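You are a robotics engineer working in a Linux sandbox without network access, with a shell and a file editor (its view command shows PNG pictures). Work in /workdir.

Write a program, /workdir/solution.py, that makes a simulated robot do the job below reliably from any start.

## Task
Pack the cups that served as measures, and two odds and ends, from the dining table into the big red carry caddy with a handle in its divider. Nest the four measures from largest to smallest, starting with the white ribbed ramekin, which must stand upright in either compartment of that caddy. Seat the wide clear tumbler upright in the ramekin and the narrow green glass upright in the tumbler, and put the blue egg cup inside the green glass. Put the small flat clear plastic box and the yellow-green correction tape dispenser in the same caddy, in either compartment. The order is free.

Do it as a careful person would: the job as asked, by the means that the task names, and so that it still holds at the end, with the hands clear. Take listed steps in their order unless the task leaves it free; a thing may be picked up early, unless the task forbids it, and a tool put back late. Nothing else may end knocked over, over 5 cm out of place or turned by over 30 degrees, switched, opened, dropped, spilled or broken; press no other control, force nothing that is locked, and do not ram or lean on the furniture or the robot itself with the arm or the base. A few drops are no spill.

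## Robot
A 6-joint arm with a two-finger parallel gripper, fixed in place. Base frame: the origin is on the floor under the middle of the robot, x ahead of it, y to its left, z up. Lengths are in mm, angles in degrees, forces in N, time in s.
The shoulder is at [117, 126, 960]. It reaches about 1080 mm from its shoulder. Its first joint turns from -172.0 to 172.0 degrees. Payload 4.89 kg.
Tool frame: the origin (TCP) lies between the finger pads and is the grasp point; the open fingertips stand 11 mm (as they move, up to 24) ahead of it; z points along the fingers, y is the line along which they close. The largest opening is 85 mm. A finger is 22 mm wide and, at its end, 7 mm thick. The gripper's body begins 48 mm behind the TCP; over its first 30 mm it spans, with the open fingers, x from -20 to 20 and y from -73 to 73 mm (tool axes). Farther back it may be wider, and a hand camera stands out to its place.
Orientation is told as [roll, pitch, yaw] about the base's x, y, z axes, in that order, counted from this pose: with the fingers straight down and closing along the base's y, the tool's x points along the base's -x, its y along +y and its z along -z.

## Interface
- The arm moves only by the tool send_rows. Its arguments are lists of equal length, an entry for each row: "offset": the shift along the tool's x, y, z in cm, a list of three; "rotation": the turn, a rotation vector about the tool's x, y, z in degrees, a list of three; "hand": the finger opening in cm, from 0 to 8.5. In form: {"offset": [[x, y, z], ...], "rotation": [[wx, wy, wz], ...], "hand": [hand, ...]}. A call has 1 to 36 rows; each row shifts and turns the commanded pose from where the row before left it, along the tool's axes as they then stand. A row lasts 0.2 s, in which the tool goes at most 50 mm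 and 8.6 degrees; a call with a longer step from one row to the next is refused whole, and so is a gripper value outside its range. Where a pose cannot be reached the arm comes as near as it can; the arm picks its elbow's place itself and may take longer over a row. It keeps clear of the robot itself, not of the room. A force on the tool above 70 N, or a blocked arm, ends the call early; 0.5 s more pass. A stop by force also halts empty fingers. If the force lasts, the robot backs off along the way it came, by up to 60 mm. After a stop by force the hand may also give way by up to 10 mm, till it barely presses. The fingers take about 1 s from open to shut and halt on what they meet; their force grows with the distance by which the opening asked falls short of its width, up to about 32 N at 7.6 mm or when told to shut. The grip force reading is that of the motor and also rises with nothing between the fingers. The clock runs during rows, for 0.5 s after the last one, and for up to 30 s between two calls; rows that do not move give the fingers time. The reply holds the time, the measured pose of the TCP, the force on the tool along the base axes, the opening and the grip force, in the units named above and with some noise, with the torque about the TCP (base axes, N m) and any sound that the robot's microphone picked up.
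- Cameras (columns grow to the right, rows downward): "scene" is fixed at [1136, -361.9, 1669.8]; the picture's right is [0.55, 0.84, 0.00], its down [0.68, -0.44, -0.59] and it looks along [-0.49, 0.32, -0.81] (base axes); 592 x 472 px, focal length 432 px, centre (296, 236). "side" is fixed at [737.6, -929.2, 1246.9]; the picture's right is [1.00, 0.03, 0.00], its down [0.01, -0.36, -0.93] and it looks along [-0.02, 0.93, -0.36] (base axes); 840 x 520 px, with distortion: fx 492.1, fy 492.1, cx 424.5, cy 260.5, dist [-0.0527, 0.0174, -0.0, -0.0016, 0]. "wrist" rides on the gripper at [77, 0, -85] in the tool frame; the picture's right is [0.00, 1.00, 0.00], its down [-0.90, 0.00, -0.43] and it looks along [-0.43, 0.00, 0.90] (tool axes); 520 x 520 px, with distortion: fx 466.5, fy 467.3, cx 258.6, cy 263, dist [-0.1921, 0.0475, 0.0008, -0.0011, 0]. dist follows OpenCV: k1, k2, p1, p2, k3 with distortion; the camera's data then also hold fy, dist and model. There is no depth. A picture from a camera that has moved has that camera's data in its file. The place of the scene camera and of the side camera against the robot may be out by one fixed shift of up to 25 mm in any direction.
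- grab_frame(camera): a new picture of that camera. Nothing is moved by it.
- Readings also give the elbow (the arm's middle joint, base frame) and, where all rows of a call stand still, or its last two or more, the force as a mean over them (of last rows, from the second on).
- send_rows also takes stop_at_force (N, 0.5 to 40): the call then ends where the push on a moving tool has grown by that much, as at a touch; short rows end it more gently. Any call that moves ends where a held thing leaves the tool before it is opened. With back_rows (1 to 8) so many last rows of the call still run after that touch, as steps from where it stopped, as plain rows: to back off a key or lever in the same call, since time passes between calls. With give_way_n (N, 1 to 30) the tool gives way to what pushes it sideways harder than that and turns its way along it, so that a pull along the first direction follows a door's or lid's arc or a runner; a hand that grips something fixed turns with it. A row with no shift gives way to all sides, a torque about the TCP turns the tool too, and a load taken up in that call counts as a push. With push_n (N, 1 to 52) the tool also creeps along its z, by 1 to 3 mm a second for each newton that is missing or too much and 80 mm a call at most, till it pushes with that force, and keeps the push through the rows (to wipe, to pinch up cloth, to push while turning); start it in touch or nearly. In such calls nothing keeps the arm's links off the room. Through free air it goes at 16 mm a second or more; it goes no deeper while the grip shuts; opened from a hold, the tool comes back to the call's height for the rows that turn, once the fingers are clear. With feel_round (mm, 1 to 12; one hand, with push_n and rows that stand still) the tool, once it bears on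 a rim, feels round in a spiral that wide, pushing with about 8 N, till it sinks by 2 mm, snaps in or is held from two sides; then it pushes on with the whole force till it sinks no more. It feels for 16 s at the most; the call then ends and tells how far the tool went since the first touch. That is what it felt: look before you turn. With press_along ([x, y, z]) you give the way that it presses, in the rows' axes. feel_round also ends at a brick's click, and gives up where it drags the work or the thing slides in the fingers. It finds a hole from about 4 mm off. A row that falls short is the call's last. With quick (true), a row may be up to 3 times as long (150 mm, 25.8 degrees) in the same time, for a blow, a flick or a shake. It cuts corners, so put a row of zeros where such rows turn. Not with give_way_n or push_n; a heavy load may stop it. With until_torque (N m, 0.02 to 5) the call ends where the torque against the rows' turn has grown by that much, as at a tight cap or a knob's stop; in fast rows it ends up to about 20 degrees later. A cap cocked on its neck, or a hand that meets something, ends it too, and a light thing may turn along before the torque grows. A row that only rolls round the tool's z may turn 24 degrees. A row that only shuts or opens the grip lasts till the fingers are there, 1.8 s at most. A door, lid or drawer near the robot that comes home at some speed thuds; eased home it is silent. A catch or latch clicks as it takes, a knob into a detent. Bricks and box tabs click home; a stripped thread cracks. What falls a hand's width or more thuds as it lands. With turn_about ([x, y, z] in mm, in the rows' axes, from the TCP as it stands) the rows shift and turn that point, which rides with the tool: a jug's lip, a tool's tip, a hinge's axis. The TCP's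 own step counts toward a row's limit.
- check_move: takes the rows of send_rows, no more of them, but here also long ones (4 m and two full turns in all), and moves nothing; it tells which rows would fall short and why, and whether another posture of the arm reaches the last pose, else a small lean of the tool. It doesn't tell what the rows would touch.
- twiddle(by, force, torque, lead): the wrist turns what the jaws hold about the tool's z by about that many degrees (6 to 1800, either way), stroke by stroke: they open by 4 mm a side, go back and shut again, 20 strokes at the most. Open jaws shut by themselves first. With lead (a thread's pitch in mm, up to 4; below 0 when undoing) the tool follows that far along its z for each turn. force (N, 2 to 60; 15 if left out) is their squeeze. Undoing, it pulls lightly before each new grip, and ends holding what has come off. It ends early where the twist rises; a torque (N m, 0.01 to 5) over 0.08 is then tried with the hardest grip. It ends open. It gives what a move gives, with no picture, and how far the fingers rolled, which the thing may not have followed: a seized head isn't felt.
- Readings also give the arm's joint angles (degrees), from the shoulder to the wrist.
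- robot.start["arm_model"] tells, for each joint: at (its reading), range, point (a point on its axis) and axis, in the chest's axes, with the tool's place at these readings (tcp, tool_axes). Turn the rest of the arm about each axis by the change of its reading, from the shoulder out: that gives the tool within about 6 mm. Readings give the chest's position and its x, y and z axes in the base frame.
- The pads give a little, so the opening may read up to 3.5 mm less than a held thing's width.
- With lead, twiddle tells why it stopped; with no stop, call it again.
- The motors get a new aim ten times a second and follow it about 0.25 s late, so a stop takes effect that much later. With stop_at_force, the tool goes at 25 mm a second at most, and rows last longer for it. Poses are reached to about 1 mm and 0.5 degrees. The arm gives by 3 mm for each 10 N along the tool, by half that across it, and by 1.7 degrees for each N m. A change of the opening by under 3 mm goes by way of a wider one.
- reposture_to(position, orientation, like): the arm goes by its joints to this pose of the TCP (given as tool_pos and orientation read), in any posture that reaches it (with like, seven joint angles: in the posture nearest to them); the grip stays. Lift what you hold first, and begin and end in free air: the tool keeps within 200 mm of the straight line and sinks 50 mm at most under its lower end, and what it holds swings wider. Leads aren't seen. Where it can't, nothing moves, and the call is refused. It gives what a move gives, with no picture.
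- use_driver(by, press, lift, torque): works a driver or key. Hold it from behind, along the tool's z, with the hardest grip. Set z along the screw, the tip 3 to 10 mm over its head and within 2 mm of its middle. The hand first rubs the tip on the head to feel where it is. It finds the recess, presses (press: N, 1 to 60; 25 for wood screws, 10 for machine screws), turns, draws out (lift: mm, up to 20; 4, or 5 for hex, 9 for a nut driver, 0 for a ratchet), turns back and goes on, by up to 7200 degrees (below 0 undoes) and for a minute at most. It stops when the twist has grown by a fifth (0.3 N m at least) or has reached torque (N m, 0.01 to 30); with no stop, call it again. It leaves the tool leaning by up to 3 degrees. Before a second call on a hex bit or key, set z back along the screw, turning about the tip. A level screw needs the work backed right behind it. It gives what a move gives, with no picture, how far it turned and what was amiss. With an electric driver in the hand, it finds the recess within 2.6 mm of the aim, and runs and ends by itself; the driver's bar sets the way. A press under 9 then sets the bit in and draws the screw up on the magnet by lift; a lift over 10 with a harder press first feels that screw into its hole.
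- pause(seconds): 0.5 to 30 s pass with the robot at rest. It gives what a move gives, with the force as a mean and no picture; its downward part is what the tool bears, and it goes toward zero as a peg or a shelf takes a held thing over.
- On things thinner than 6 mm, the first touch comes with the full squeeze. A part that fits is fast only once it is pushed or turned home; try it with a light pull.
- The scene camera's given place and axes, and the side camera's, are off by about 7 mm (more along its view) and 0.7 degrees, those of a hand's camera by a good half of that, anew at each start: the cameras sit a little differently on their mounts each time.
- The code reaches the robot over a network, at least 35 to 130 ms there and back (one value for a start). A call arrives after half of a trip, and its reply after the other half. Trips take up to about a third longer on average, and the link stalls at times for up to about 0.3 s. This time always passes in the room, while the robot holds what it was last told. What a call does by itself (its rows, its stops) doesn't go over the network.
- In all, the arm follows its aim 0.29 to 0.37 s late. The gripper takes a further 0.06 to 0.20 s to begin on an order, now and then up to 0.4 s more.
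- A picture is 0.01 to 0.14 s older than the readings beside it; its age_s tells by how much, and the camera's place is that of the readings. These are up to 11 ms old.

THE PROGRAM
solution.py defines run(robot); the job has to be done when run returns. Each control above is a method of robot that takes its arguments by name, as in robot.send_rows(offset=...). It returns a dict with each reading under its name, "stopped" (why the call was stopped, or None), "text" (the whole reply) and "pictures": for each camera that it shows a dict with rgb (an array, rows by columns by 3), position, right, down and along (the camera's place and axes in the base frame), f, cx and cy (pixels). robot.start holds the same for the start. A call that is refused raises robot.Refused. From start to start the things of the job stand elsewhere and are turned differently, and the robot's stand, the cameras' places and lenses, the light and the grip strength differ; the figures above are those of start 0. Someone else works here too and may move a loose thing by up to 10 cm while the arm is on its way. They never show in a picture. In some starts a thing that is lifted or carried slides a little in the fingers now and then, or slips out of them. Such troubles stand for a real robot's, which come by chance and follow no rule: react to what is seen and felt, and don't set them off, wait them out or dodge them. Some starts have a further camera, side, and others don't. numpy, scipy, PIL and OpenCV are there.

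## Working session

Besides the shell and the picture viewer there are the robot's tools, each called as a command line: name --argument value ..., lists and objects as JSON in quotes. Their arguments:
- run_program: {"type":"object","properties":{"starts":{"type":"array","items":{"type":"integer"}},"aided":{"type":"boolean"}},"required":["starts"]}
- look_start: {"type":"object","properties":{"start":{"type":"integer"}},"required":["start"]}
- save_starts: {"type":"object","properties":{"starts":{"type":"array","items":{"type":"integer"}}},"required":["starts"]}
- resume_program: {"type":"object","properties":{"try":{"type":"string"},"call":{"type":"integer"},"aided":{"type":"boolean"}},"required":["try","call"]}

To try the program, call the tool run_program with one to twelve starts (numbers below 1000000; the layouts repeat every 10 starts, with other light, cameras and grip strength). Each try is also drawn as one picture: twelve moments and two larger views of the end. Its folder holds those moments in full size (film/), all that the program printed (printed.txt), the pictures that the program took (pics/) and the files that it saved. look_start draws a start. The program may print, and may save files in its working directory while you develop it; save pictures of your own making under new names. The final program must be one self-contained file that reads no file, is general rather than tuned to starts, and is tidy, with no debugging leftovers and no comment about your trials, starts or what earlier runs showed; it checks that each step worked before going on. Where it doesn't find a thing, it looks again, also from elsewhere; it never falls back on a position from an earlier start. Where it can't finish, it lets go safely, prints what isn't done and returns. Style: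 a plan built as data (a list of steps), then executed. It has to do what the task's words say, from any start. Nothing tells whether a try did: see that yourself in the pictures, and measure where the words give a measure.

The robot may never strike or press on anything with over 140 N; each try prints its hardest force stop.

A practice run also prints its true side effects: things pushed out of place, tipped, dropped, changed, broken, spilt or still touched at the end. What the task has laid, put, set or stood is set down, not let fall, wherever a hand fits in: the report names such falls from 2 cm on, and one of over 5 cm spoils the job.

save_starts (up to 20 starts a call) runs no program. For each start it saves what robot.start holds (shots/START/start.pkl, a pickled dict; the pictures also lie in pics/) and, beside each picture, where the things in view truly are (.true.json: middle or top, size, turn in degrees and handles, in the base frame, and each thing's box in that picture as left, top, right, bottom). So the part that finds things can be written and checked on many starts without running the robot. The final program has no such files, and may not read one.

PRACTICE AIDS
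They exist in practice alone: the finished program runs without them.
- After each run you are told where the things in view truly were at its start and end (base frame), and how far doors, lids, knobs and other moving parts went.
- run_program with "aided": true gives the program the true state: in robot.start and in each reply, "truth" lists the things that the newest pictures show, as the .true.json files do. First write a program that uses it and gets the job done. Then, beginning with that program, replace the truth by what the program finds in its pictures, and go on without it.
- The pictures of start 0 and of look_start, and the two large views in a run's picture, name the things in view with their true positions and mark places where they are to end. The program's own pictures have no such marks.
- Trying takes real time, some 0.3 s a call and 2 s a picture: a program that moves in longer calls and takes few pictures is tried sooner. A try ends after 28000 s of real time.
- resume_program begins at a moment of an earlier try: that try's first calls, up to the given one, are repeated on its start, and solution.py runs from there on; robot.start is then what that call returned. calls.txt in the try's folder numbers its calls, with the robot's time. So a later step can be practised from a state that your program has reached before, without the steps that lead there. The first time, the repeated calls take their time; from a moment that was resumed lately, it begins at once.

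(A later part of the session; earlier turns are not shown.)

```bash
cd /workdir; wc -l src/*.py; cat src/a_head.py
```

```text
  310 src/a_head.py
  140 src/b_arm.py
   74 src/c_room.py
  138 src/d_grasp.py
  269 src/e_view.py
  355 src/f_job.py
   19 src/y_drop.py
   73 src/z_dev.py
 1378 total
"""Nest four measuring cups in the red carry caddy and pack two odds and ends beside them.

Lengths are in mm and angles in degrees. A pose of the tool is [x, y, z, roll, pitch, yaw].
"""
from collections import namedtuple
from contextlib import suppress
from dataclasses import dataclass, field, replace
from itertools import product

import cv2
import numpy as np
from scipy.optimize import least_squares
from scipy.spatial.transform import Rotation

# ---------------------------------------------------------------- the plan

CADDY, RAMEKIN, TUMBLER, GLASS = "carry caddy", "ramekin", "tumbler", "green glass"
EGG_CUP, BOX, TAPE = "egg cup", "clear box", "correction tape"

Step = namedtuple("Step", "name grip into")
PLAN = [
    Step(RAMEKIN, "rim", CADDY),
    Step(TUMBLER, "outside", RAMEKIN),
    Step(GLASS, "outside", TUMBLER),
    Step(EGG_CUP, "inside", GLASS),
    Step(BOX, "sides", CADDY),
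    Step(TAPE, "sides", CADDY),
]


class Trouble(Exception):
    """A step did not go as it should."""


class Lost(Trouble):
    """A thing was looked for everywhere, in vain."""


# ---------------------------------------------------------------- geometry

AXES = np.eye(3)
UP = AXES[2]
FINGERS_DOWN = np.diag([-1.0, 1.0, -1.0])


def turn(axis, angle):
    return Rotation.from_euler(axis, angle, degrees=True).as_matrix()


def tool_axes(pose):
    return turn("xyz", np.asarray(pose, float)[..., 3:]) @ FINGERS_DOWN


def from_tool(pose, points):
    return pose[:3] + points @ tool_axes(pose).T


def wrapped(angle, about=0.0):
    return (angle - about + 180) % 360 - 180 + about


def raised(pose, by):
    return pose + np.array([0, 0, by, 0, 0, 0])


def unit(vectors):
    return vectors / np.maximum(np.linalg.norm(vectors, axis=-1, keepdims=True), 1e-9)


def apart(a, b):
    """Level distance of two points."""
    return np.linalg.norm(np.asarray(a)[..., :2] - np.asarray(b)[..., :2], axis=-1)


def along(corners, spacing):
    """Evenly spread points on a line of corners."""
    corners = np.asarray(corners, float)
    run = np.r_[0, np.cumsum(np.linalg.norm(np.diff(corners, axis=0), axis=1))]
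    stations = np.linspace(0, run[-1], int(run[-1] / spacing) + 2)
    return np.column_stack([np.interp(stations, run, values) for values in corners.T])


def loop(length, width, corner, z):
    """A closed level line: a rectangle with round corners."""
    quarters = []
    for quarter, signs in enumerate(((1, 1), (-1, 1), (-1, -1), (1, -1))):
        angles = np.radians(90 * quarter + np.arange(0, 91, 10))
        middle = np.array([length / 2 - corner, width / 2 - corner]) * signs
        quarters.append(np.c_[middle + corner * np.c_[np.cos(angles), np.sin(angles)], 0 * angles + z])
    return np.vstack(quarters + [quarters[0][:1]])


def ring(radius, z):
    return loop(2 * radius, 2 * radius, radius, z)


def outside(*excess):
    """Signed distance from a box, given how far points lie beyond each pair of its faces."""
    excess = np.stack(np.broadcast_arrays(*excess))
    return np.linalg.norm(np.maximum(excess, 0), axis=0) + np.minimum(excess.max(axis=0), 0)


# ---------------------------------------------------------------- the things

# A test on red, green and blue, and the least share of a thing's pixels that passes it.
Colour = namedtuple("Colour", "test share")
RED = Colour(lambda r, g, b: (r > 1.4 * g) & (r > 1.4 * b), 0.4)
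WHITE = Colour(lambda r, g, b: (r < 1.2 * g) & (abs(b - g) < 0.17 * g), 0.3)
GREEN = Colour(lambda r, g, b: (g > 0.92 * r) & (b < 0.95 * g), 0.2)
BLUE = Colour(lambda r, g, b: (b > 1.35 * r) & (b > 1.15 * g), 0.03)
LIME = Colour(lambda r, g, b: (g > 0.88 * r) & (b < 0.6 * g), 0.3)
CLEAR = Colour(lambda r, g, b: r >= 0, 0.5)

# Each shape has its origin in the middle of its foot. It tells its outline from above, its sharp
# edges that show from any side, points on its hull, and how far a point is from it.


@dataclass(frozen=True)
class Cup:
    height: float
    rim: float  # outer radius at the top
    foot: float  # outer radius at the bottom
    wall: float
    floor: float  # height of the inner floor
    colour: Colour = CLEAR
    bends: tuple = ()  # radius and height of each bend in its wall

    @property
    def flare(self):
        return np.degrees(np.arctan2(self.rim - self.foot, self.height))

    def outline(self):
        return ring(self.rim - 0.5, self.height)

    def edges(self):
        return [self.outline(), ring(self.rim - self.wall + 0.5, self.height)]

    def hull(self):
        return np.vstack([ring(self.rim, self.height), ring(self.foot, 0)])

    def distance(self, x, y, z):
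        return outside(np.hypot(x, y) - self.rim, z - self.height)


@dataclass(frozen=True)
class Tipped:
    """A cup on its side."""

    cup: Cup
    way: int  # 1 with its mouth along x, -1 against it

    @property
    def height(self):
        return 2 * self.cup.rim

    @property
    def colour(self):
        return self.cup.colour

    def lying(self):
        cup = self.cup
        return Thing(cup, np.array([-self.way * cup.height / 2, 0, cup.foot]), turn("y", self.way * (90 - cup.flare)))

    def contour(self, eye):
        """The closed line that bounds it as seen from that point: its sides and the near half of each end."""
        cup, lying = self.cup, self.lying()
        side = np.array([(0, radius, z) for radius, z in [(cup.foot, 0), *cup.bends, (cup.rim, cup.height)]])
        mouth, bottom = (ring(radius, z)[np.r_[30:40, :10]] for radius, z in side[[-1, 0], 1:])
        x, y, _ = lying.to_own(eye)
        line = np.vstack([side, mouth[::-1], side[::-1] * [1, -1, 1], bottom])
        return lying.to_world(line @ turn("z", np.degrees(np.arctan2(y, x))).T)

    def outline(self):
        return self.contour(UP * 1000) * [1, 1, 0] + self.cup.rim * UP

    def hull(self):
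        return self.lying().hull()

    def distance(self, x, y, z):
        return outside(abs(x) - self.cup.height / 2, np.hypot(y, z - self.cup.rim) - self.cup.rim)


@dataclass(frozen=True)
class Block:
    length: float
    width: float
    height: float
    bevel: float
    colour: Colour = CLEAR

    def outline(self):
        return loop(self.length, self.width, self.bevel, self.height - self.bevel)

    def edges(self):
        return [self.outline()] if self.bevel < 2 else []

    def hull(self):
        inset = 2 * self.bevel
        sides = [loop(self.length, self.width, self.bevel, z) for z in (self.bevel, self.height - self.bevel)]
        faces = [loop(self.length - inset, self.width - inset, 0, z) for z in (0, self.height)]
        return np.unique(np.vstack([line[::3] for line in sides + faces]), axis=0)

    def distance(self, x, y, z):
        return outside(abs(x) - self.length / 2, abs(y) - self.width / 2, z - self.height)


@dataclass(frozen=True)
class Caddy:
    length: float = 360
    width: float = 260
    height: float = 118  # of the rim
    corner: float = 30
    taper: float = 15  # by so much the walls draw in toward the floor
    wall: float = 6
    floor: float = 4
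    divider: Block = Block(196, 11, 210, 0)  # its level top; from there it slopes down to the rim
    lane: float = 61  # from the divider's middle to the middle of a compartment
    colour: Colour = RED

    def outline(self, inset=0.5, drop=0):
        return loop(self.length - 2 * inset, self.width - 2 * inset, self.corner, self.height - drop)

    def edges(self):
        return [self.outline(), self.outline(self.wall), self.divider.outline()]

    def hull(self):
        return np.vstack([self.outline(), self.outline(self.taper, self.height)])

    def contains(self, x, y, z):
        return bool(abs(x) < self.length / 2 - self.taper and abs(y) < self.width / 2 - self.taper and z < self.height)

    def distance(self, x, y, z):
        """The floor is left out."""
        x, y = abs(x), abs(y)
        inset = np.interp(z, [0, self.height], [self.taper, 0]) + self.wall / 2
        beyond_end, beyond_side = x + inset - self.length / 2, y + inset - self.width / 2
        from_wall = outside(beyond_end + self.corner, beyond_side + self.corner) - self.corner
        wall = outside(abs(from_wall) - self.wall / 2, z - self.height)
        slope = unit(np.array([self.divider.height - self.height, (self.length - self.divider.length) / 2]))
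        over_slope = (x - self.divider.length / 2) * slope[0] + (z - self.divider.height) * slope[1]
        over_top = np.maximum.reduce([z - self.divider.height, over_slope, beyond_end])
        return np.minimum(wall, outside(y - self.divider.width / 2, over_top))


def stances(cup):
    return [cup, Tipped(cup, 1), Tipped(cup, -1)]


# The ways in which each thing can stand or lie, the usual one first.
SHAPES = {
    CADDY: [Caddy()],
    RAMEKIN: [Cup(46, 45, 41, 5, 8, WHITE)],
    TUMBLER: stances(Cup(92, 40, 34, 2.5, 12)),
    GLASS: stances(Cup(130, 34, 29, 2, 8, GREEN)),
    EGG_CUP: stances(Cup(62, 25, 21, 3.5, 30, BLUE, ((20, 3), (12, 10), (10, 24), (19, 30), (23, 38)))),
    BOX: [Block(70, 45, 22, 1), Block(70, 22, 45, 1)],
    TAPE: [Block(85, 28, 45, 7, LIME), Block(85, 45, 28, 7, LIME)],
}


@dataclass(eq=False)
class Thing:
    """A shape at a place: the middle of its foot, and its axes as columns."""

    shape: object
    foot: np.ndarray
    axes: np.ndarray = field(default_factory=AXES.copy)

    @property
    def top(self):
        return self.to_world([0, 0, self.shape.height])

    @property
    def middle(self):
        return (self.foot + self.top) / 2

    @property
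    def yaw(self):
        return np.degrees(np.arctan2(self.axes[1, 0], self.axes[0, 0]))

    @property
    def tilt(self):
        return np.degrees(np.arccos(min(self.axes[2, 2], 1)))

    def to_world(self, points):
        return self.foot + np.asarray(points, float) @ self.axes.T

    def to_own(self, points):
        return (np.asarray(points, float) - self.foot) @ self.axes

    def hull(self):
        return self.to_world(self.shape.hull())

    def distance(self, points):
        return self.shape.distance(*np.moveaxis(self.to_own(points), -1, 0))

    def holding(self, thing):
        """A thing that is given in this one's frame, in the base frame."""
        return Thing(thing.shape, self.to_world(thing.foot), self.axes @ thing.axes)

    def carried_by(self, pose):
        """This thing, given in the tool frame, in the base frame."""
        return Thing(self.shape, from_tool(pose, self.foot), tool_axes(pose) @ self.axes)

    def seen_from(self, pose):
        """This thing, given in the base frame, in the tool frame."""
        axes = tool_axes(pose)
        return Thing(self.shape, (self.foot - pose[:3]) @ axes, axes.T @ self.axes)
```

```bash
cd /workdir; cat src/b_arm.py src/c_room.py
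```

```text
# ---------------------------------------------------------------- the arm

FULL_OPENING = 85
ROW_SHIFT, ROW_TURN, ROWS_PER_CALL = 45, 8, 36
LEAST_SPARE, GOOD_SPARE = 4, 30  # of the reach


class Arm:
    """Kinematics of the arm, and its moves in the base frame."""

    def __init__(self, robot):
        self.robot = robot
        self.reading = robot.start
        self.opening = min(robot.start["gripper_width"], FULL_OPENING)
        model = robot.start["arm_model"]
        points, axes = np.array(model["point"]), np.array(model["axis"])
        side = axes[1]
        wrist = points[5] + axes[5] * ((points[6] - points[5]) @ axes[5])

        def span(a, b):
            return np.linalg.norm(np.cross(a - b, side))

        self.base = points[0] + robot.start["chest position"]
        self.upper_arm, self.forearm = span(points[3], points[1]), span(points[4], points[3])
        self.side_offset = (wrist - points[0]) @ side
        self.wrist_link = span(wrist, points[4])
        self.hand_length = np.linalg.norm(model["tcp"] - wrist)
        self.roll_range = model["range"][6][1] - 10

    @property
    def pose(self):
        return self.unwound(np.r_[self.reading["tool_pos"], self.reading["orientation"]])

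    @property
    def width(self):
        return self.reading["gripper_width"]

    def picture(self, camera):
        return self.robot.grab_frame(camera=camera)["pictures"][camera]

    def bearing(self, point):
        """The way that the arm points when its wrist is over this point."""
        x, y = (np.asarray(point)[..., :2] - self.base[:2]).T
        return np.degrees(np.arctan2(y, x) - np.arcsin(np.minimum(self.side_offset / np.hypot(x, y), 1)))

    def unwound(self, pose):
        """The same pose, with its yaw counted within the last joint's range."""
        wrist = pose[:3] - tool_axes(pose)[:, 2] * self.hand_length
        return np.r_[pose[:5], wrapped(pose[5], self.bearing(wrist))]

    def posture(self, poses):
        """For each pose: the reach that is left over, and points along the wrist's links."""
        poses = np.atleast_2d(poses)
        axes = tool_axes(poses)
        wrist = poses[:, :3] - axes[:, :, 2] * self.hand_length
        bearing = np.radians(self.bearing(wrist))
        side = np.c_[-np.sin(bearing), np.cos(bearing), 0 * bearing]
        link = unit(np.cross(axes[:, :, 2], side))
        knee = wrist - link * self.wrist_link
        forearm_end = knee - side * self.side_offset
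        stretch = np.linalg.norm(forearm_end - self.base, axis=1)
        spare = np.minimum(self.upper_arm + self.forearm - stretch, stretch - 250)
        roll = np.degrees(np.arctan2((axes[:, :, 1] * link).sum(1), -(axes[:, :, 0] * link).sum(1)))
        spare = np.where(np.abs(roll) < self.roll_range, spare, -1000)
        joints = [wrist, (wrist + knee) / 2, knee, (knee + forearm_end) / 2, forearm_end]
        return spare, np.stack(joints, axis=1)

    def within_reach(self, pose, spare=10):
        """The pose, drawn in toward the robot as far as the arm's length asks."""
        inward = np.r_[unit(self.base[:2] - pose[:2]), 0, 0, 0, 0]
        poses = pose + np.arange(0, 400, 2)[:, None] * inward
        return poses[np.argmax(self.posture(poses)[0] >= spare)]

    def follow(self, poses, **options):
        """Sends one row for each pose. Returns why the arm stopped early, or None."""
        offsets, rotations, last = [], [], self.pose
        for pose in poses:
            axes = tool_axes(last)
            shift = pose[:3] - last[:3]
            spin = Rotation.from_matrix(axes.T @ tool_axes(pose)).as_rotvec(degrees=True)
            parts = int(max(np.linalg.norm(shift) / 49, np.linalg.norm(spin) / 8.4)) + 1
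            for _ in range(parts):
                offsets.append((shift @ axes / parts / 10).tolist())
                rotations.append((spin / parts).tolist())
                axes = axes @ Rotation.from_rotvec(spin / parts, degrees=True).as_matrix()
            last = pose
        for first in range(0, len(offsets), ROWS_PER_CALL):
            rows = slice(first, first + ROWS_PER_CALL)
            hand = [self.opening / 10] * len(offsets[rows])
            self.reading = self.robot.send_rows(
                offset=offsets[rows], rotation=rotations[rows], hand=hand, **options)
            if self.reading["stopped"]:
                return self.reading["stopped"]
        return None

    @staticmethod
    def line(start, goal, step):
        way = goal - start
        rows = int(max(np.linalg.norm(way[:3]) / step, np.linalg.norm(way[3:]) / ROW_TURN)) + 1
        return [start + way * (i + 1) / rows for i in range(rows)]

    def move(self, goal, step=20):
        """A straight move through free air."""
        goal = self.unwound(goal)
        stopped = self.follow(self.line(self.pose, goal, step) + [goal])
        if stopped:
            raise Trouble(stopped)

    def travel(self, goal, height, step=ROW_SHIFT):
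        """Up to the height, across, and down to the goal, drawn in wherever the reach ends."""
        start, goal = self.pose, self.unwound(goal)
        corners = [start, raised(start, max(height - start[2], 0)), raised(goal, max(height - goal[2], 0)), goal]
        poses = []
        for a, b in zip(corners, corners[1:]):
            if np.abs(a - b).max() > 1:
                poses += self.line(a, b, step) + [b]
        stopped = self.follow([self.within_reach(pose, LEAST_SPARE) for pose in poses or [goal]])
        if stopped:
            raise Trouble(stopped)

    def settle(self, goal, within=0.7):
        """Takes out what the joints' play has left between the tool and the goal."""
        for _ in range(3):
            error = self.pose - self.unwound(goal)
            if np.abs(error[:2]).max() < within and abs(error[2]) < 2 * within and np.abs(error[3:]).max() < 1:
                return
            self.move(goal)

    def feel_to(self, goal, force, step=5):
        """A slow straight move that ends where something is touched. Returns whether it was."""
        stopped = self.follow(self.line(self.pose, self.unwound(goal), step), stop_at_force=force)
        if stopped and "as much as was asked" not in stopped:
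            raise Trouble(stopped)
        return bool(stopped)

    def set_opening(self, opening):
        self.opening = float(np.clip(opening, 0, FULL_OPENING))
        self.follow([self.pose] * 3)


# ---------------------------------------------------------------- the hand

WRIST_RADIUS = 82  # around the joints of the wrist and the end of the forearm
LEAST_GAP, GOOD_GAP = 2, 12
HOVER = 45  # over a grasp, for a last look
PAD = Block(22, 37.5, 6.5, 5)  # a finger's pad, lying on its face


def finger_tip(opening):
    """How far the fingertips stand ahead of the TCP."""
    return np.sqrt(57**2 - (opening / 2 - 6) ** 2) - 33


def finger_outline(opening):
    """The outer side of a finger, from its tip back, as rows of half width (x), y and z."""
    y, tip = opening / 2, finger_tip(opening)
    return np.array([
        [11, y + 6.5, tip], [11, y + 12.5, tip - 7], [11, y + 13, tip - 35], [14, y + 16, tip - 38],
        [14, y + 30, tip - 46], [19, 62 + 0.12 * opening, -62 - 0.35 * opening], [19, 38, -100]])


def finger_parts(opening):
    """The corners of the convex parts of the fingers that the hand's camera sees."""
    outer = finger_outline(opening)
    inner = np.c_[outer[:, 0], 0 * outer[:, 1] + opening / 2, outer[:, 2]]
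    parts = np.vstack([outer[:3], inner[:3]]), np.vstack([outer[2:6], inner[2:5]])
    return [np.vstack([part * [x, y, 1] for x in (-1, 1)]) for part in parts for y in (-1, 1)]


def hand_points(opening):
    """Points on the fingers, the gripper's body, the box on its back and the camera."""
    outline = finger_outline(opening)
    finger = np.vstack([outline, along(outline, 12)])
    parts = [finger * [x, y, 1] for x in (-1, 0, 1) for y in (-1, 1)]
    parts += [ring(38, z)[::3] for z in range(-95, -200, -20)]
    for y in (-18, 0, 18):
        for corners in ([[-37, y, -81], [-54, y, -81], [-54, y, -126]],
                        [[38, y, -122], [66, y, -108], [66, y, -95], [88, y, -82], [97, y, -105]]):
            parts += [corners, along(corners, 12)]
    return np.vstack(parts)


@dataclass
class Room:
    """The things that the arm has to keep clear of, and the poses that it has tried before."""

    arm: Arm
    obstacles: list
    tried: list

    def gaps(self, poses, points, rise):
        """For each pose: the least gap to the obstacles while the tool comes down to it by the rise."""
        spots = poses[:, None, :3] + np.einsum("nij,pj->npi", tool_axes(poses), points)
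        joints = self.arm.posture(poses)[1]
        gap = np.full(len(poses), np.inf)
        for thing in self.obstacles:
            gap = np.minimum(gap, thing.distance(joints).min(axis=1) - WRIST_RADIUS)
            for lift in np.arange(0, rise + 1, 25) if isinstance(thing.shape, Caddy) else [0]:
                gap = np.minimum(gap, thing.distance(spots + lift * UP).min(axis=1))
        return gap

    def merits(self, poses, points, rise=0):
        """How good each pose is, from its gap and its spare reach: 1 is ample, below 0 is unfit."""
        spare = np.minimum(self.arm.posture(poses)[0], self.arm.posture(raised(poses, rise + HOVER))[0])
        merit = np.minimum((spare - LEAST_SPARE) / GOOD_SPARE, 1)
        reached = merit > 0
        if reached.any():
            gap = self.gaps(poses[reached], points, rise)
            merit[reached] = np.minimum(merit[reached], (gap - LEAST_GAP) / GOOD_GAP)
        for pose in self.tried:
            merit[(apart(poses, pose) < 25) & (abs(wrapped(poses[:, 5] - pose[5])) < 25)] *= 0.6
        return merit
```

```bash
cd /workdir; cat src/d_grasp.py
```

```text
# ---------------------------------------------------------------- grasps

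# Where the tool goes, its openings to come in with, to hold with and to let go with, the width
# that it reads while it holds, and the thing in the tool frame.
Grasp = namedtuple("Grasp", "pose approach hold release width held")

# Where a thing may be set down: the feet and yaws to choose from, the room around them, how far
# above the foot lies the rim that it has to pass, and the point that the wrist keeps toward.
Berth = namedtuple("Berth", "feet yaws room depth toward")

ALL_ROUND = np.arange(-150, 151, 15)
INSIDE_SPREAD = 19  # spread much harder, the fingertips fold in


def family(thing, angles, anchors, depth, openings):
    """Poses that all hold the thing alike, with the fingertips that deep past the anchors."""
    approach, _, _, width = openings
    poses = np.c_[np.broadcast_to(anchors, (len(angles), 3)), angles]
    axes = tool_axes(poses)
    poses[:, :3] -= axes[:, :, 2] * (finger_tip(width) - depth)
    hand = np.vstack([hand_points(approach), hand_points(width)])
    lowest = (axes[:, 2] @ hand.T).min(axis=1) + poses[:, 2]
    poses[:, 2] += np.maximum(thing.foot[2] + 5 - lowest, 0)
    if isinstance(thing.shape, Cup):
        thing = replace(thing, axes=turn("z", poses[0, 5]))
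    return Grasp(poses, *openings, thing.seen_from(poses[0]))


def around(width, room=25):
    """The openings for a thing that is held between the fingers."""
    return min(width + room, FULL_OPENING), 0, min(width + 12, FULL_OPENING), width


def by_rim(thing, bearing):
    """A wide cup is pinched by its wall."""
    cup, yaws = thing.shape, bearing + ALL_ROUND
    across = turn("z", yaws)[:, :, 1] * (cup.rim - cup.wall / 2)
    for side, pitch in product((1, -1), (0, -5, -10)):
        angles = [(side * cup.flare, pitch, yaw) for yaw in yaws]
        yield family(thing, angles, thing.top - side * across, 26, (30, 0, 20, cup.wall + 1))


def from_outside(thing, bearing):
    """A narrower cup is held around its top."""
    for pitch in range(0, -41, -5):
        angles = [(0, pitch, yaw) for yaw in bearing + ALL_ROUND]
        yield family(thing, angles, thing.top, 27, around(2 * thing.shape.rim - 1))


def from_inside(thing, bearing):
    """A cup that leaves no room for fingers around it is held by spreading them in it."""
    angles = [(0, 0, yaw) for yaw in bearing + ALL_ROUND]
    yield family(thing, angles, thing.top, 15, (3, INSIDE_SPREAD, 3, INSIDE_SPREAD))


def by_sides(thing, bearing):
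    """A block is held across its width. The closing pads turn it flat against them."""
    block = thing.shape
    for flip, pitch, roll in product((0, 180), range(-40, 41, 5), range(-36, 37, 6)):
        openings = around(block.width, 20 + block.height * np.sin(np.radians(abs(roll))))
        grasp = family(thing, [(roll, pitch, thing.yaw + flip)], thing.middle, 33 - block.height / 2, openings)
        axes = tool_axes([0, 0, 0, 0, pitch, 0]).T
        yield grasp._replace(held=Thing(block, grasp.held.middle * [1, 0, 1] - axes[:, 2] * block.height / 2, axes))


def by_mouth(thing, bearing):
    """A tipped cup is taken from beyond its mouth, so that the hand can turn it upright."""
    cup = thing.holding(thing.shape.lying())
    anchor, openings = cup.to_world([0, 0, cup.shape.height - 10]), around(2 * cup.shape.rim - 1)
    for (side, flip), lean in product(((1, 0), (-1, 180)), range(35, 61, 5)):
        grasp = family(thing, [(0, side * thing.shape.way * lean, thing.yaw + flip)], anchor, 19, openings)
        yield grasp._replace(held=cup.seen_from(grasp.pose[0]))


def by_body(thing, bearing):
    """A tipped cup is taken by its middle, to be laid down elsewhere."""
    cup = thing.holding(thing.shape.lying())
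    anchor = cup.to_world([0, 0, (cup.shape.floor + cup.shape.height) / 2])
    openings = around(cup.shape.rim + cup.shape.foot)
    for flip, pitch, roll in product((0, 180), range(-30, 31, 5), range(-18, 19, 6)):
        yield family(thing, [(roll, pitch, thing.yaw + flip)], anchor, 10, openings)


GRIPS = {"rim": by_rim, "outside": from_outside, "inside": from_inside, "sides": by_sides,
         "mouth": by_mouth, "body": by_body}


def upright_poses(held, feet, yaws):
    """Tool poses that stand the held thing upright at each of the feet, with each of the yaws."""
    x, y, z = FINGERS_DOWN @ held.axes[:, 2]
    roll, pitch = np.degrees([np.arctan2(y, z), -np.arcsin(x)])
    own_yaw = held.carried_by(np.array([0, 0, 0, roll, pitch, 0])).yaw
    poses = np.array([[*foot, roll, pitch, yaw - own_yaw] for foot in feet for yaw in yaws])
    poses[:, :3] -= tool_axes(poses) @ held.foot
    return poses


def best_landing(grasp, berth):
    """The merit and the tool's pose of the best way to set the held thing down in the berth."""
    poses = upright_poses(grasp.held, berth.feet, berth.yaws)
    merit = berth.room.merits(poses, np.vstack([hand_points(grasp.release), grasp.held.hull()[::2]]), berth.depth)
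    best = np.argmax(merit - apart(berth.room.arm.posture(poses)[1], berth.toward).mean(axis=1) / 4000)
    return merit[best], poses[best]


def fit_grasps(thing, grip, room):
    """The grasps that have room and reach, each with its merit, the roomiest and most upright first."""
    bearing, options = room.arm.bearing(thing.foot), []
    for grasps in GRIPS[grip](thing, bearing):
        merit = room.merits(grasps.pose, hand_points(grasps.approach))
        best = np.argmax(merit - abs(wrapped(grasps.pose[:, 5] - bearing - 45)) / 1000)
        roll, pitch = abs(grasps.pose[best, 3:5])
        if merit[best] >= 0:
            options.append((merit[best] - roll / 50 - pitch / 100, grasps._replace(pose=grasps.pose[best])))
    return sorted(options, key=lambda option: -option[0])


def best_grasp(thing, grip, room, berth):
    """A good grasp, if possible one that fits into the berth as well, or None."""

    def worth(option):
        landing = best_landing(option[1], berth)[0]
        return option[0] + (landing if landing >= 0 else -10)

    options = fit_grasps(thing, grip, room)[:10]
    return max(options, key=worth)[1] if options else None


def handier(shape, berth):
    """The part of a berth in which a tipped cup can well be taken by its mouth, or None."""

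    def handy(foot, yaw):
        return len(fit_grasps(Thing(shape, foot, turn("z", yaw)), "mouth", berth.room)) > 3

    parts = [berth._replace(feet=[foot], yaws=[yaw for yaw in berth.yaws if handy(foot, yaw)]) for foot in berth.feet]
    return max((part for part in parts if part.yaws), key=lambda part: len(part.yaws), default=None)
```

```bash
cd /workdir; cat src/e_view.py
```

```text
# ---------------------------------------------------------------- pictures


def edge_field(rgb, shown):
    """Three layers: the edges as vectors of doubled angle and length up to 1, and what is shown."""
    smooth = cv2.GaussianBlur(np.sqrt(rgb + 2), (0, 0), 0.8)
    dx, dy = (cv2.Sobel(smooth, cv2.CV_32F, *order) for order in ((1, 0), (0, 1)))
    tensor = np.dstack([(dx * dx - dy * dy).sum(2), 2 * (dx * dy).sum(2), (dx * dx + dy * dy).sum(2)])
    tensor = cv2.GaussianBlur(tensor, (0, 0), 0.8)
    strength = np.sqrt(tensor[..., 2:]) + 1e-3
    shown = cv2.erode(shown, np.ones((5, 5), np.uint8))
    grain = np.percentile(strength[shown > 0], 30) if shown.any() else 1
    edges = tensor[..., :2] / (strength * (strength + 3 * grain))
    return np.dstack([edges * shown[..., None], shown]).astype(np.float32)


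def doubled(ways):
    """Directions of lines as they appear in an edge field."""
    x, y = np.moveaxis(unit(ways[..., :2]), -1, 0)
    return np.stack([y * y - x * x, -2 * x * y], axis=-1)


class View:
    """A picture with its camera, less the parts that the hidden sets of points cover."""

    def __init__(self, picture, hidden=()):
        self.position = np.array(picture["position"])
        self.axes = np.array([picture["right"], picture["down"], picture["along"]]).T
        self.focal = np.array([picture["f"], picture.get("fy", picture["f"])])
        self.centre = np.array([picture["cx"], picture["cy"]])
        self.distortion = picture.get("dist", np.zeros(5))
        self.rgb = picture["rgb"] + np.float32(2)
        self.shown = np.ones(self.rgb.shape[:2], np.uint8)
        for points in hidden:
            self.shown &= 1 - cv2.dilate(self.cover(points), np.ones((7, 7), np.uint8))
        self.fields = {}

    def project(self, points):
        """Pixels of points; those well out of sight land far off the picture."""
        local = (points - self.position) @ self.axes
        depth = np.maximum(local[..., 2], 1)
        x, y = local[..., 0] / depth, local[..., 1] / depth
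        k1, k2, p1, p2, k3 = self.distortion
        r2 = np.minimum(x * x + y * y, 1.5)
        radial = 1 + r2 * (k1 + r2 * (k2 + r2 * k3))
        bent = np.stack([x * radial + 2 * p1 * x * y + p2 * (r2 + 2 * x * x),
                         y * radial + 2 * p2 * x * y + p1 * (r2 + 2 * y * y)], axis=-1)
        return np.clip(bent * self.focal + self.centre, -2e4, 2e4).astype(np.float32)

    def cover(self, points):
        """Mask of the pixels that the points' hull covers."""
        mask = np.zeros_like(self.shown)
        cv2.fillConvexPoly(mask, cv2.convexHull(self.project(points).round().astype(np.int32)), 1)
        return mask

    def silhouette(self, points):
        """The closed line through those of the points that bound their hull in this picture."""
        corners = cv2.convexHull(self.project(points), returnPoints=False).ravel()
        return points[np.r_[corners, corners[0]]]

    def edges(self, blur=0):
        """The edge field, blurred by about that many pixels."""
        level = 2 ** int(np.log2(blur)) if blur >= 1 else 0
        if level not in self.fields:
            self.fields[level] = (cv2.GaussianBlur(self.edges(), (0, 0), level) if level else
                                  edge_field(self.rgb, self.shown))
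        return self.fields[level]

    def laid_on(self, grid, colour):
        """The edge field of the picture as it lies on a grid of points, and where it has the colour."""
        pixels = self.project(grid)
        rgb = cv2.remap(cv2.GaussianBlur(self.rgb, (0, 0), 0.7), pixels, None, cv2.INTER_LINEAR)
        edges = edge_field(rgb, cv2.remap(self.shown, pixels, None, cv2.INTER_NEAREST))
        return np.dstack([edges, edges[..., 2] * colour.test(*cv2.split(rgb))])

    def support(self, points, tangents, blur=0):
        """For rows of points: how much edge runs along each one's tangent, and whether it is shown."""
        pixels = self.project(points)
        ways = doubled(self.project(points + tangents) - pixels)
        blur *= self.focal[0] / np.linalg.norm(points[0].mean(axis=0) - self.position)
        found = cv2.remap(self.edges(blur), pixels, None, cv2.INTER_LINEAR)
        return np.array([(found[..., :2] * ways).sum(axis=2), found[..., 2]])


# ---------------------------------------------------------------- matching shapes to pictures

# Ways in which a fit may move a thing: a shift and a rotation vector in one row.
SHIFT_X, SHIFT_Y, SHIFT_Z, TIP_X, TIP_Y, SPIN = np.eye(6)
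SHIFTS = [SHIFT_X, SHIFT_Y, SHIFT_Z]
CLEARLY, FAINTLY = 0.38, 0.25  # scores

# The score is the mean edge along a thing's lines, lengthwise or crosswise, whichever is less.
# Shown tells in how many whole pictures' worth it is in sight; colour is 1 where it just has enough.
Match = namedtuple("Match", "score shown colour")


def edge_samples(lines):
    """Points on the lines, and the lines' directions there."""
    spacing = max(2, max(np.ptp(line, axis=0).max() for line in lines) / 40)
    chains = [along(line, spacing) for line in lines]
    return (np.vstack([(chain[1:] + chain[:-1]) / 2 for chain in chains]),
            np.vstack([unit(np.diff(chain, axis=0)) for chain in chains]))


def edges_shown(thing, view):
    """The lines of a thing and its silhouette, in its own frame."""
    if isinstance(thing.shape, Tipped):
        return [thing.shape.contour(thing.to_own(view.position))]
    return thing.shape.edges() + [thing.to_own(view.silhouette(thing.hull()))]


def pad_edges(hand, view):
    """The edges of the open fingers' pads, in the tool frame."""
    face = loop(PAD.length, PAD.width, PAD.bevel, 0)[:, [0, 2, 1]]
    face += [0, FULL_OPENING / 2, finger_tip(FULL_OPENING) - PAD.width / 2]
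    inner, outer = face[np.r_[-2:21]], face[np.r_[-2:8]] + [0, PAD.height, 0]
    return [line * [1, y, 1] for line in (inner, outer) for y in (-1, 1)]


def on_the_level(shape):
    """The ways in which a standing thing is fitted. The caddy also gauges the table's height."""
    return [SHIFT_X, SHIFT_Y] + {Cup: [], Caddy: [SHIFT_Z, SPIN]}.get(type(shape), [SPIN])


def first_step(shape):
    """How coarsely a fit begins."""
    return 8 if isinstance(shape, Caddy) else 3


def fit(thing, views, freedom, step, edges=edges_shown):
    """Moves a thing, in ever smaller steps, to where its edges meet those of the pictures."""
    moves = np.array(list(product((0, -1, 1), repeat=len(freedom)))) @ np.array(freedom)
    size = np.linalg.norm(thing.hull() - thing.middle, axis=1).mean()
    while step > 0.15:
        samples = [edge_samples(edges(thing, view)) for view in views]
        for _ in range(6):
            spins = Rotation.from_rotvec(moves[:, 3:] * step / size).as_matrix()
            feet = thing.middle + moves[:, :3] * step + spins @ (thing.foot - thing.middle)
            turned = (spins @ thing.axes).transpose(0, 2, 1)
            edge, shown = sum(view.support(feet[:, None] + points @ turned, tangents @ turned, 0.7 * step).mean(axis=2)
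                              for view, (points, tangents) in zip(views, samples))
            best = np.argmax(edge / (shown + 0.1))
            thing = Thing(thing.shape, feet[best], turned[best].T)
            if best == 0:
                break
        step /= 2
    return thing


def match(thing, views):
    """How well the pictures show a thing at its place."""
    sums, pixels = np.zeros((2, 2)), []
    for view in views:
        points, tangents = edge_samples(edges_shown(thing, view))
        lengthwise = abs(tangents[:, 0]) > abs(tangents[:, 1])
        support = view.support(thing.to_world(points)[None], tangents[None] @ thing.axes.T)[:, 0]
        sums += [support[:, part].mean(axis=1) for part in (lengthwise, ~lengthwise)]
        pixels.append(view.rgb[view.cover(thing.hull()) & view.shown > 0])
    edge, shown = sums.T
    coloured = thing.shape.colour.test(*np.vstack(pixels).T)
    share = coloured.sum() / max(len(coloured), 1)
    return Match(min(edge / (shown + 0.1)), shown.mean(), share / thing.shape.colour.share)


def candidates(shape, views, centre, radius):
    """Where around the centre, standing at its height, the pictures show the shape's top edge best."""
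    points, tangents = edge_samples([shape.outline()])
    size = apart(points, [0, 0]).max()
    pixel = max(2, size / 50)
    half = int(size / pixel) + 2
    steps = np.arange(-radius - size, radius + size, pixel)
    grid = centre + np.dstack(np.broadcast_arrays(steps, steps[:, None], points[0, 2]))
    *layers, coloured = cv2.split(sum(view.laid_on(grid, shape.colour) for view in views))
    best, best_yaw = np.zeros((2, *grid.shape[:2]))
    for yaw in [0] if isinstance(shape, Cup) else np.arange(0, 180, np.degrees(2.5 * pixel / size)):
        axes = turn("z", yaw)
        columns, rows, _ = ((points @ axes.T / pixel).round().astype(int) + half).T
        ways = doubled(tangents @ axes.T)
        kernel = np.zeros((2 * half + 1, 2 * half + 1, 3), np.float32)
        np.add.at(kernel, (rows, columns), np.c_[ways - ways.mean(axis=0), np.ones(len(rows))] / len(rows))
        a, b, shown = (cv2.filter2D(layer, -1, part, borderType=cv2.BORDER_CONSTANT)
                       for layer, part in zip(layers, cv2.split(kernel)))
        score = (a + b) / (shown + 1)
        best_yaw[score > best] = yaw
        best = np.maximum(best, score)
    window = (2 * half, 2 * half)
    best *= cv2.blur(coloured, window) > cv2.blur(layers[2], window) * shape.colour.share / 3
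    peaks = np.argwhere((best == cv2.dilate(best, np.ones((15, 15)))) & (best > 0.08) & (apart(grid, centre) < radius))
    peaks = sorted(map(tuple, peaks), key=lambda peak: -best[peak])[:20 if isinstance(shape, Tipped) else 5]
    return [Thing(shape, np.r_[grid[peak][:2], centre[2]], turn("z", best_yaw[peak])) for peak in peaks]


def search(shapes, views, centre, radius, others=(), least=CLEARLY):
    """The thing of one of these shapes that shows best around the centre, apart from the others."""
    best = None
    for shape in shapes:
        for guess in candidates(shape, views, centre, radius):
            thing = fit(guess, views, on_the_level(shape), first_step(shape))
            score, shown, colour = match(thing, views)
            score *= np.interp(colour, [0, 1], [0.5, 1])
            alone = all(other.distance(thing.foot + 10 * UP) > 5 for other in others)
            if score > least and shown > min(1.3, 0.7 * len(views)) and alone:
                least, best = score, thing
    return best


# ---------------------------------------------------------------- the hand's camera

Shot = namedtuple("Shot", "picture pose opening")
LENS, LENS_SLANT = np.array([77.0, 0.0, -85.0]), 25.5  # in the tool frame


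class Eye:
    """The hand's camera, and by how much it sits otherwise than it is said to."""

    def __init__(self, arm):
        self.arm = arm
        self.shift, self.spin = np.zeros(3), AXES
        self.album = []

    def shoot(self):
        self.album.append(Shot(self.arm.picture("wrist"), self.arm.pose, self.arm.width))
        return self.album[-1]

    def view(self, shot):
        axes, tcp = tool_axes(shot.pose), shot.pose[:3]
        spin = axes @ self.spin @ axes.T
        camera = {way: spin @ shot.picture[way] for way in ("right", "down", "along")}
        camera["position"] = tcp + spin @ (shot.picture["position"] + axes @ self.shift - tcp)
        return View({**shot.picture, **camera}, [from_tool(shot.pose, part) for part in finger_parts(shot.opening)])

    def viewpoint(self, target, yaw, slant, height):
        """A pose at that height from which the camera sees the target that far off the plumb line."""
        pose = np.array([0, 0, height, 0, (LENS_SLANT - slant) / 2, yaw])
        lens = from_tool(pose, LENS)
        back = turn("z", yaw)[:, 0] * (lens[2] - target[2]) * np.tan(np.radians(slant))
        pose[:2] = (target - back - lens)[:2]
        return self.arm.within_reach(pose)

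    def learn_shift(self, shots):
        """From where the open fingers stand in the pictures."""
        pose = shots[0].pose
        views = [View({**shots[0].picture, "rgb": shot.picture["rgb"]}) for shot in shots]
        hand = fit(Thing(PAD, pose[:3], tool_axes(pose)), views, SHIFTS, 4, pad_edges)
        self.shift = -hand.seen_from(pose).foot

    def learn_spin(self, shots, cups):
        """From how the pictures disagree on where the cups are."""
        sightings = []
        for shot in shots:
            view = self.view(shot)
            for index, cup in enumerate(cups):
                seen = fit(cup, [view], SHIFTS, 3)
                score, shown, _ = match(seen, [view])
                if score > 0.45 and shown > 0.9:
                    ray = unit(seen.top - view.position)
                    weight = AXES - 0.9 * np.outer(ray, ray)
                    sightings.append((index, shot.pose, seen.seen_from(shot.pose).top, weight))

        def misfit(values):
            spin, tops = Rotation.from_rotvec(values[:3], degrees=True), values[3:].reshape(-1, 3)
            return np.concatenate([values[:3]] + [weight @ (from_tool(pose, spin.apply(top)) - tops[index])
                                                  for index, pose, top, weight in sightings])

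        guess = np.concatenate([np.zeros(3)] + [cup.top for cup in cups])
        values = least_squares(misfit, guess, loss="soft_l1", f_scale=0.5).x
        self.spin = Rotation.from_rotvec(values[:3], degrees=True).as_matrix() @ self.spin
```

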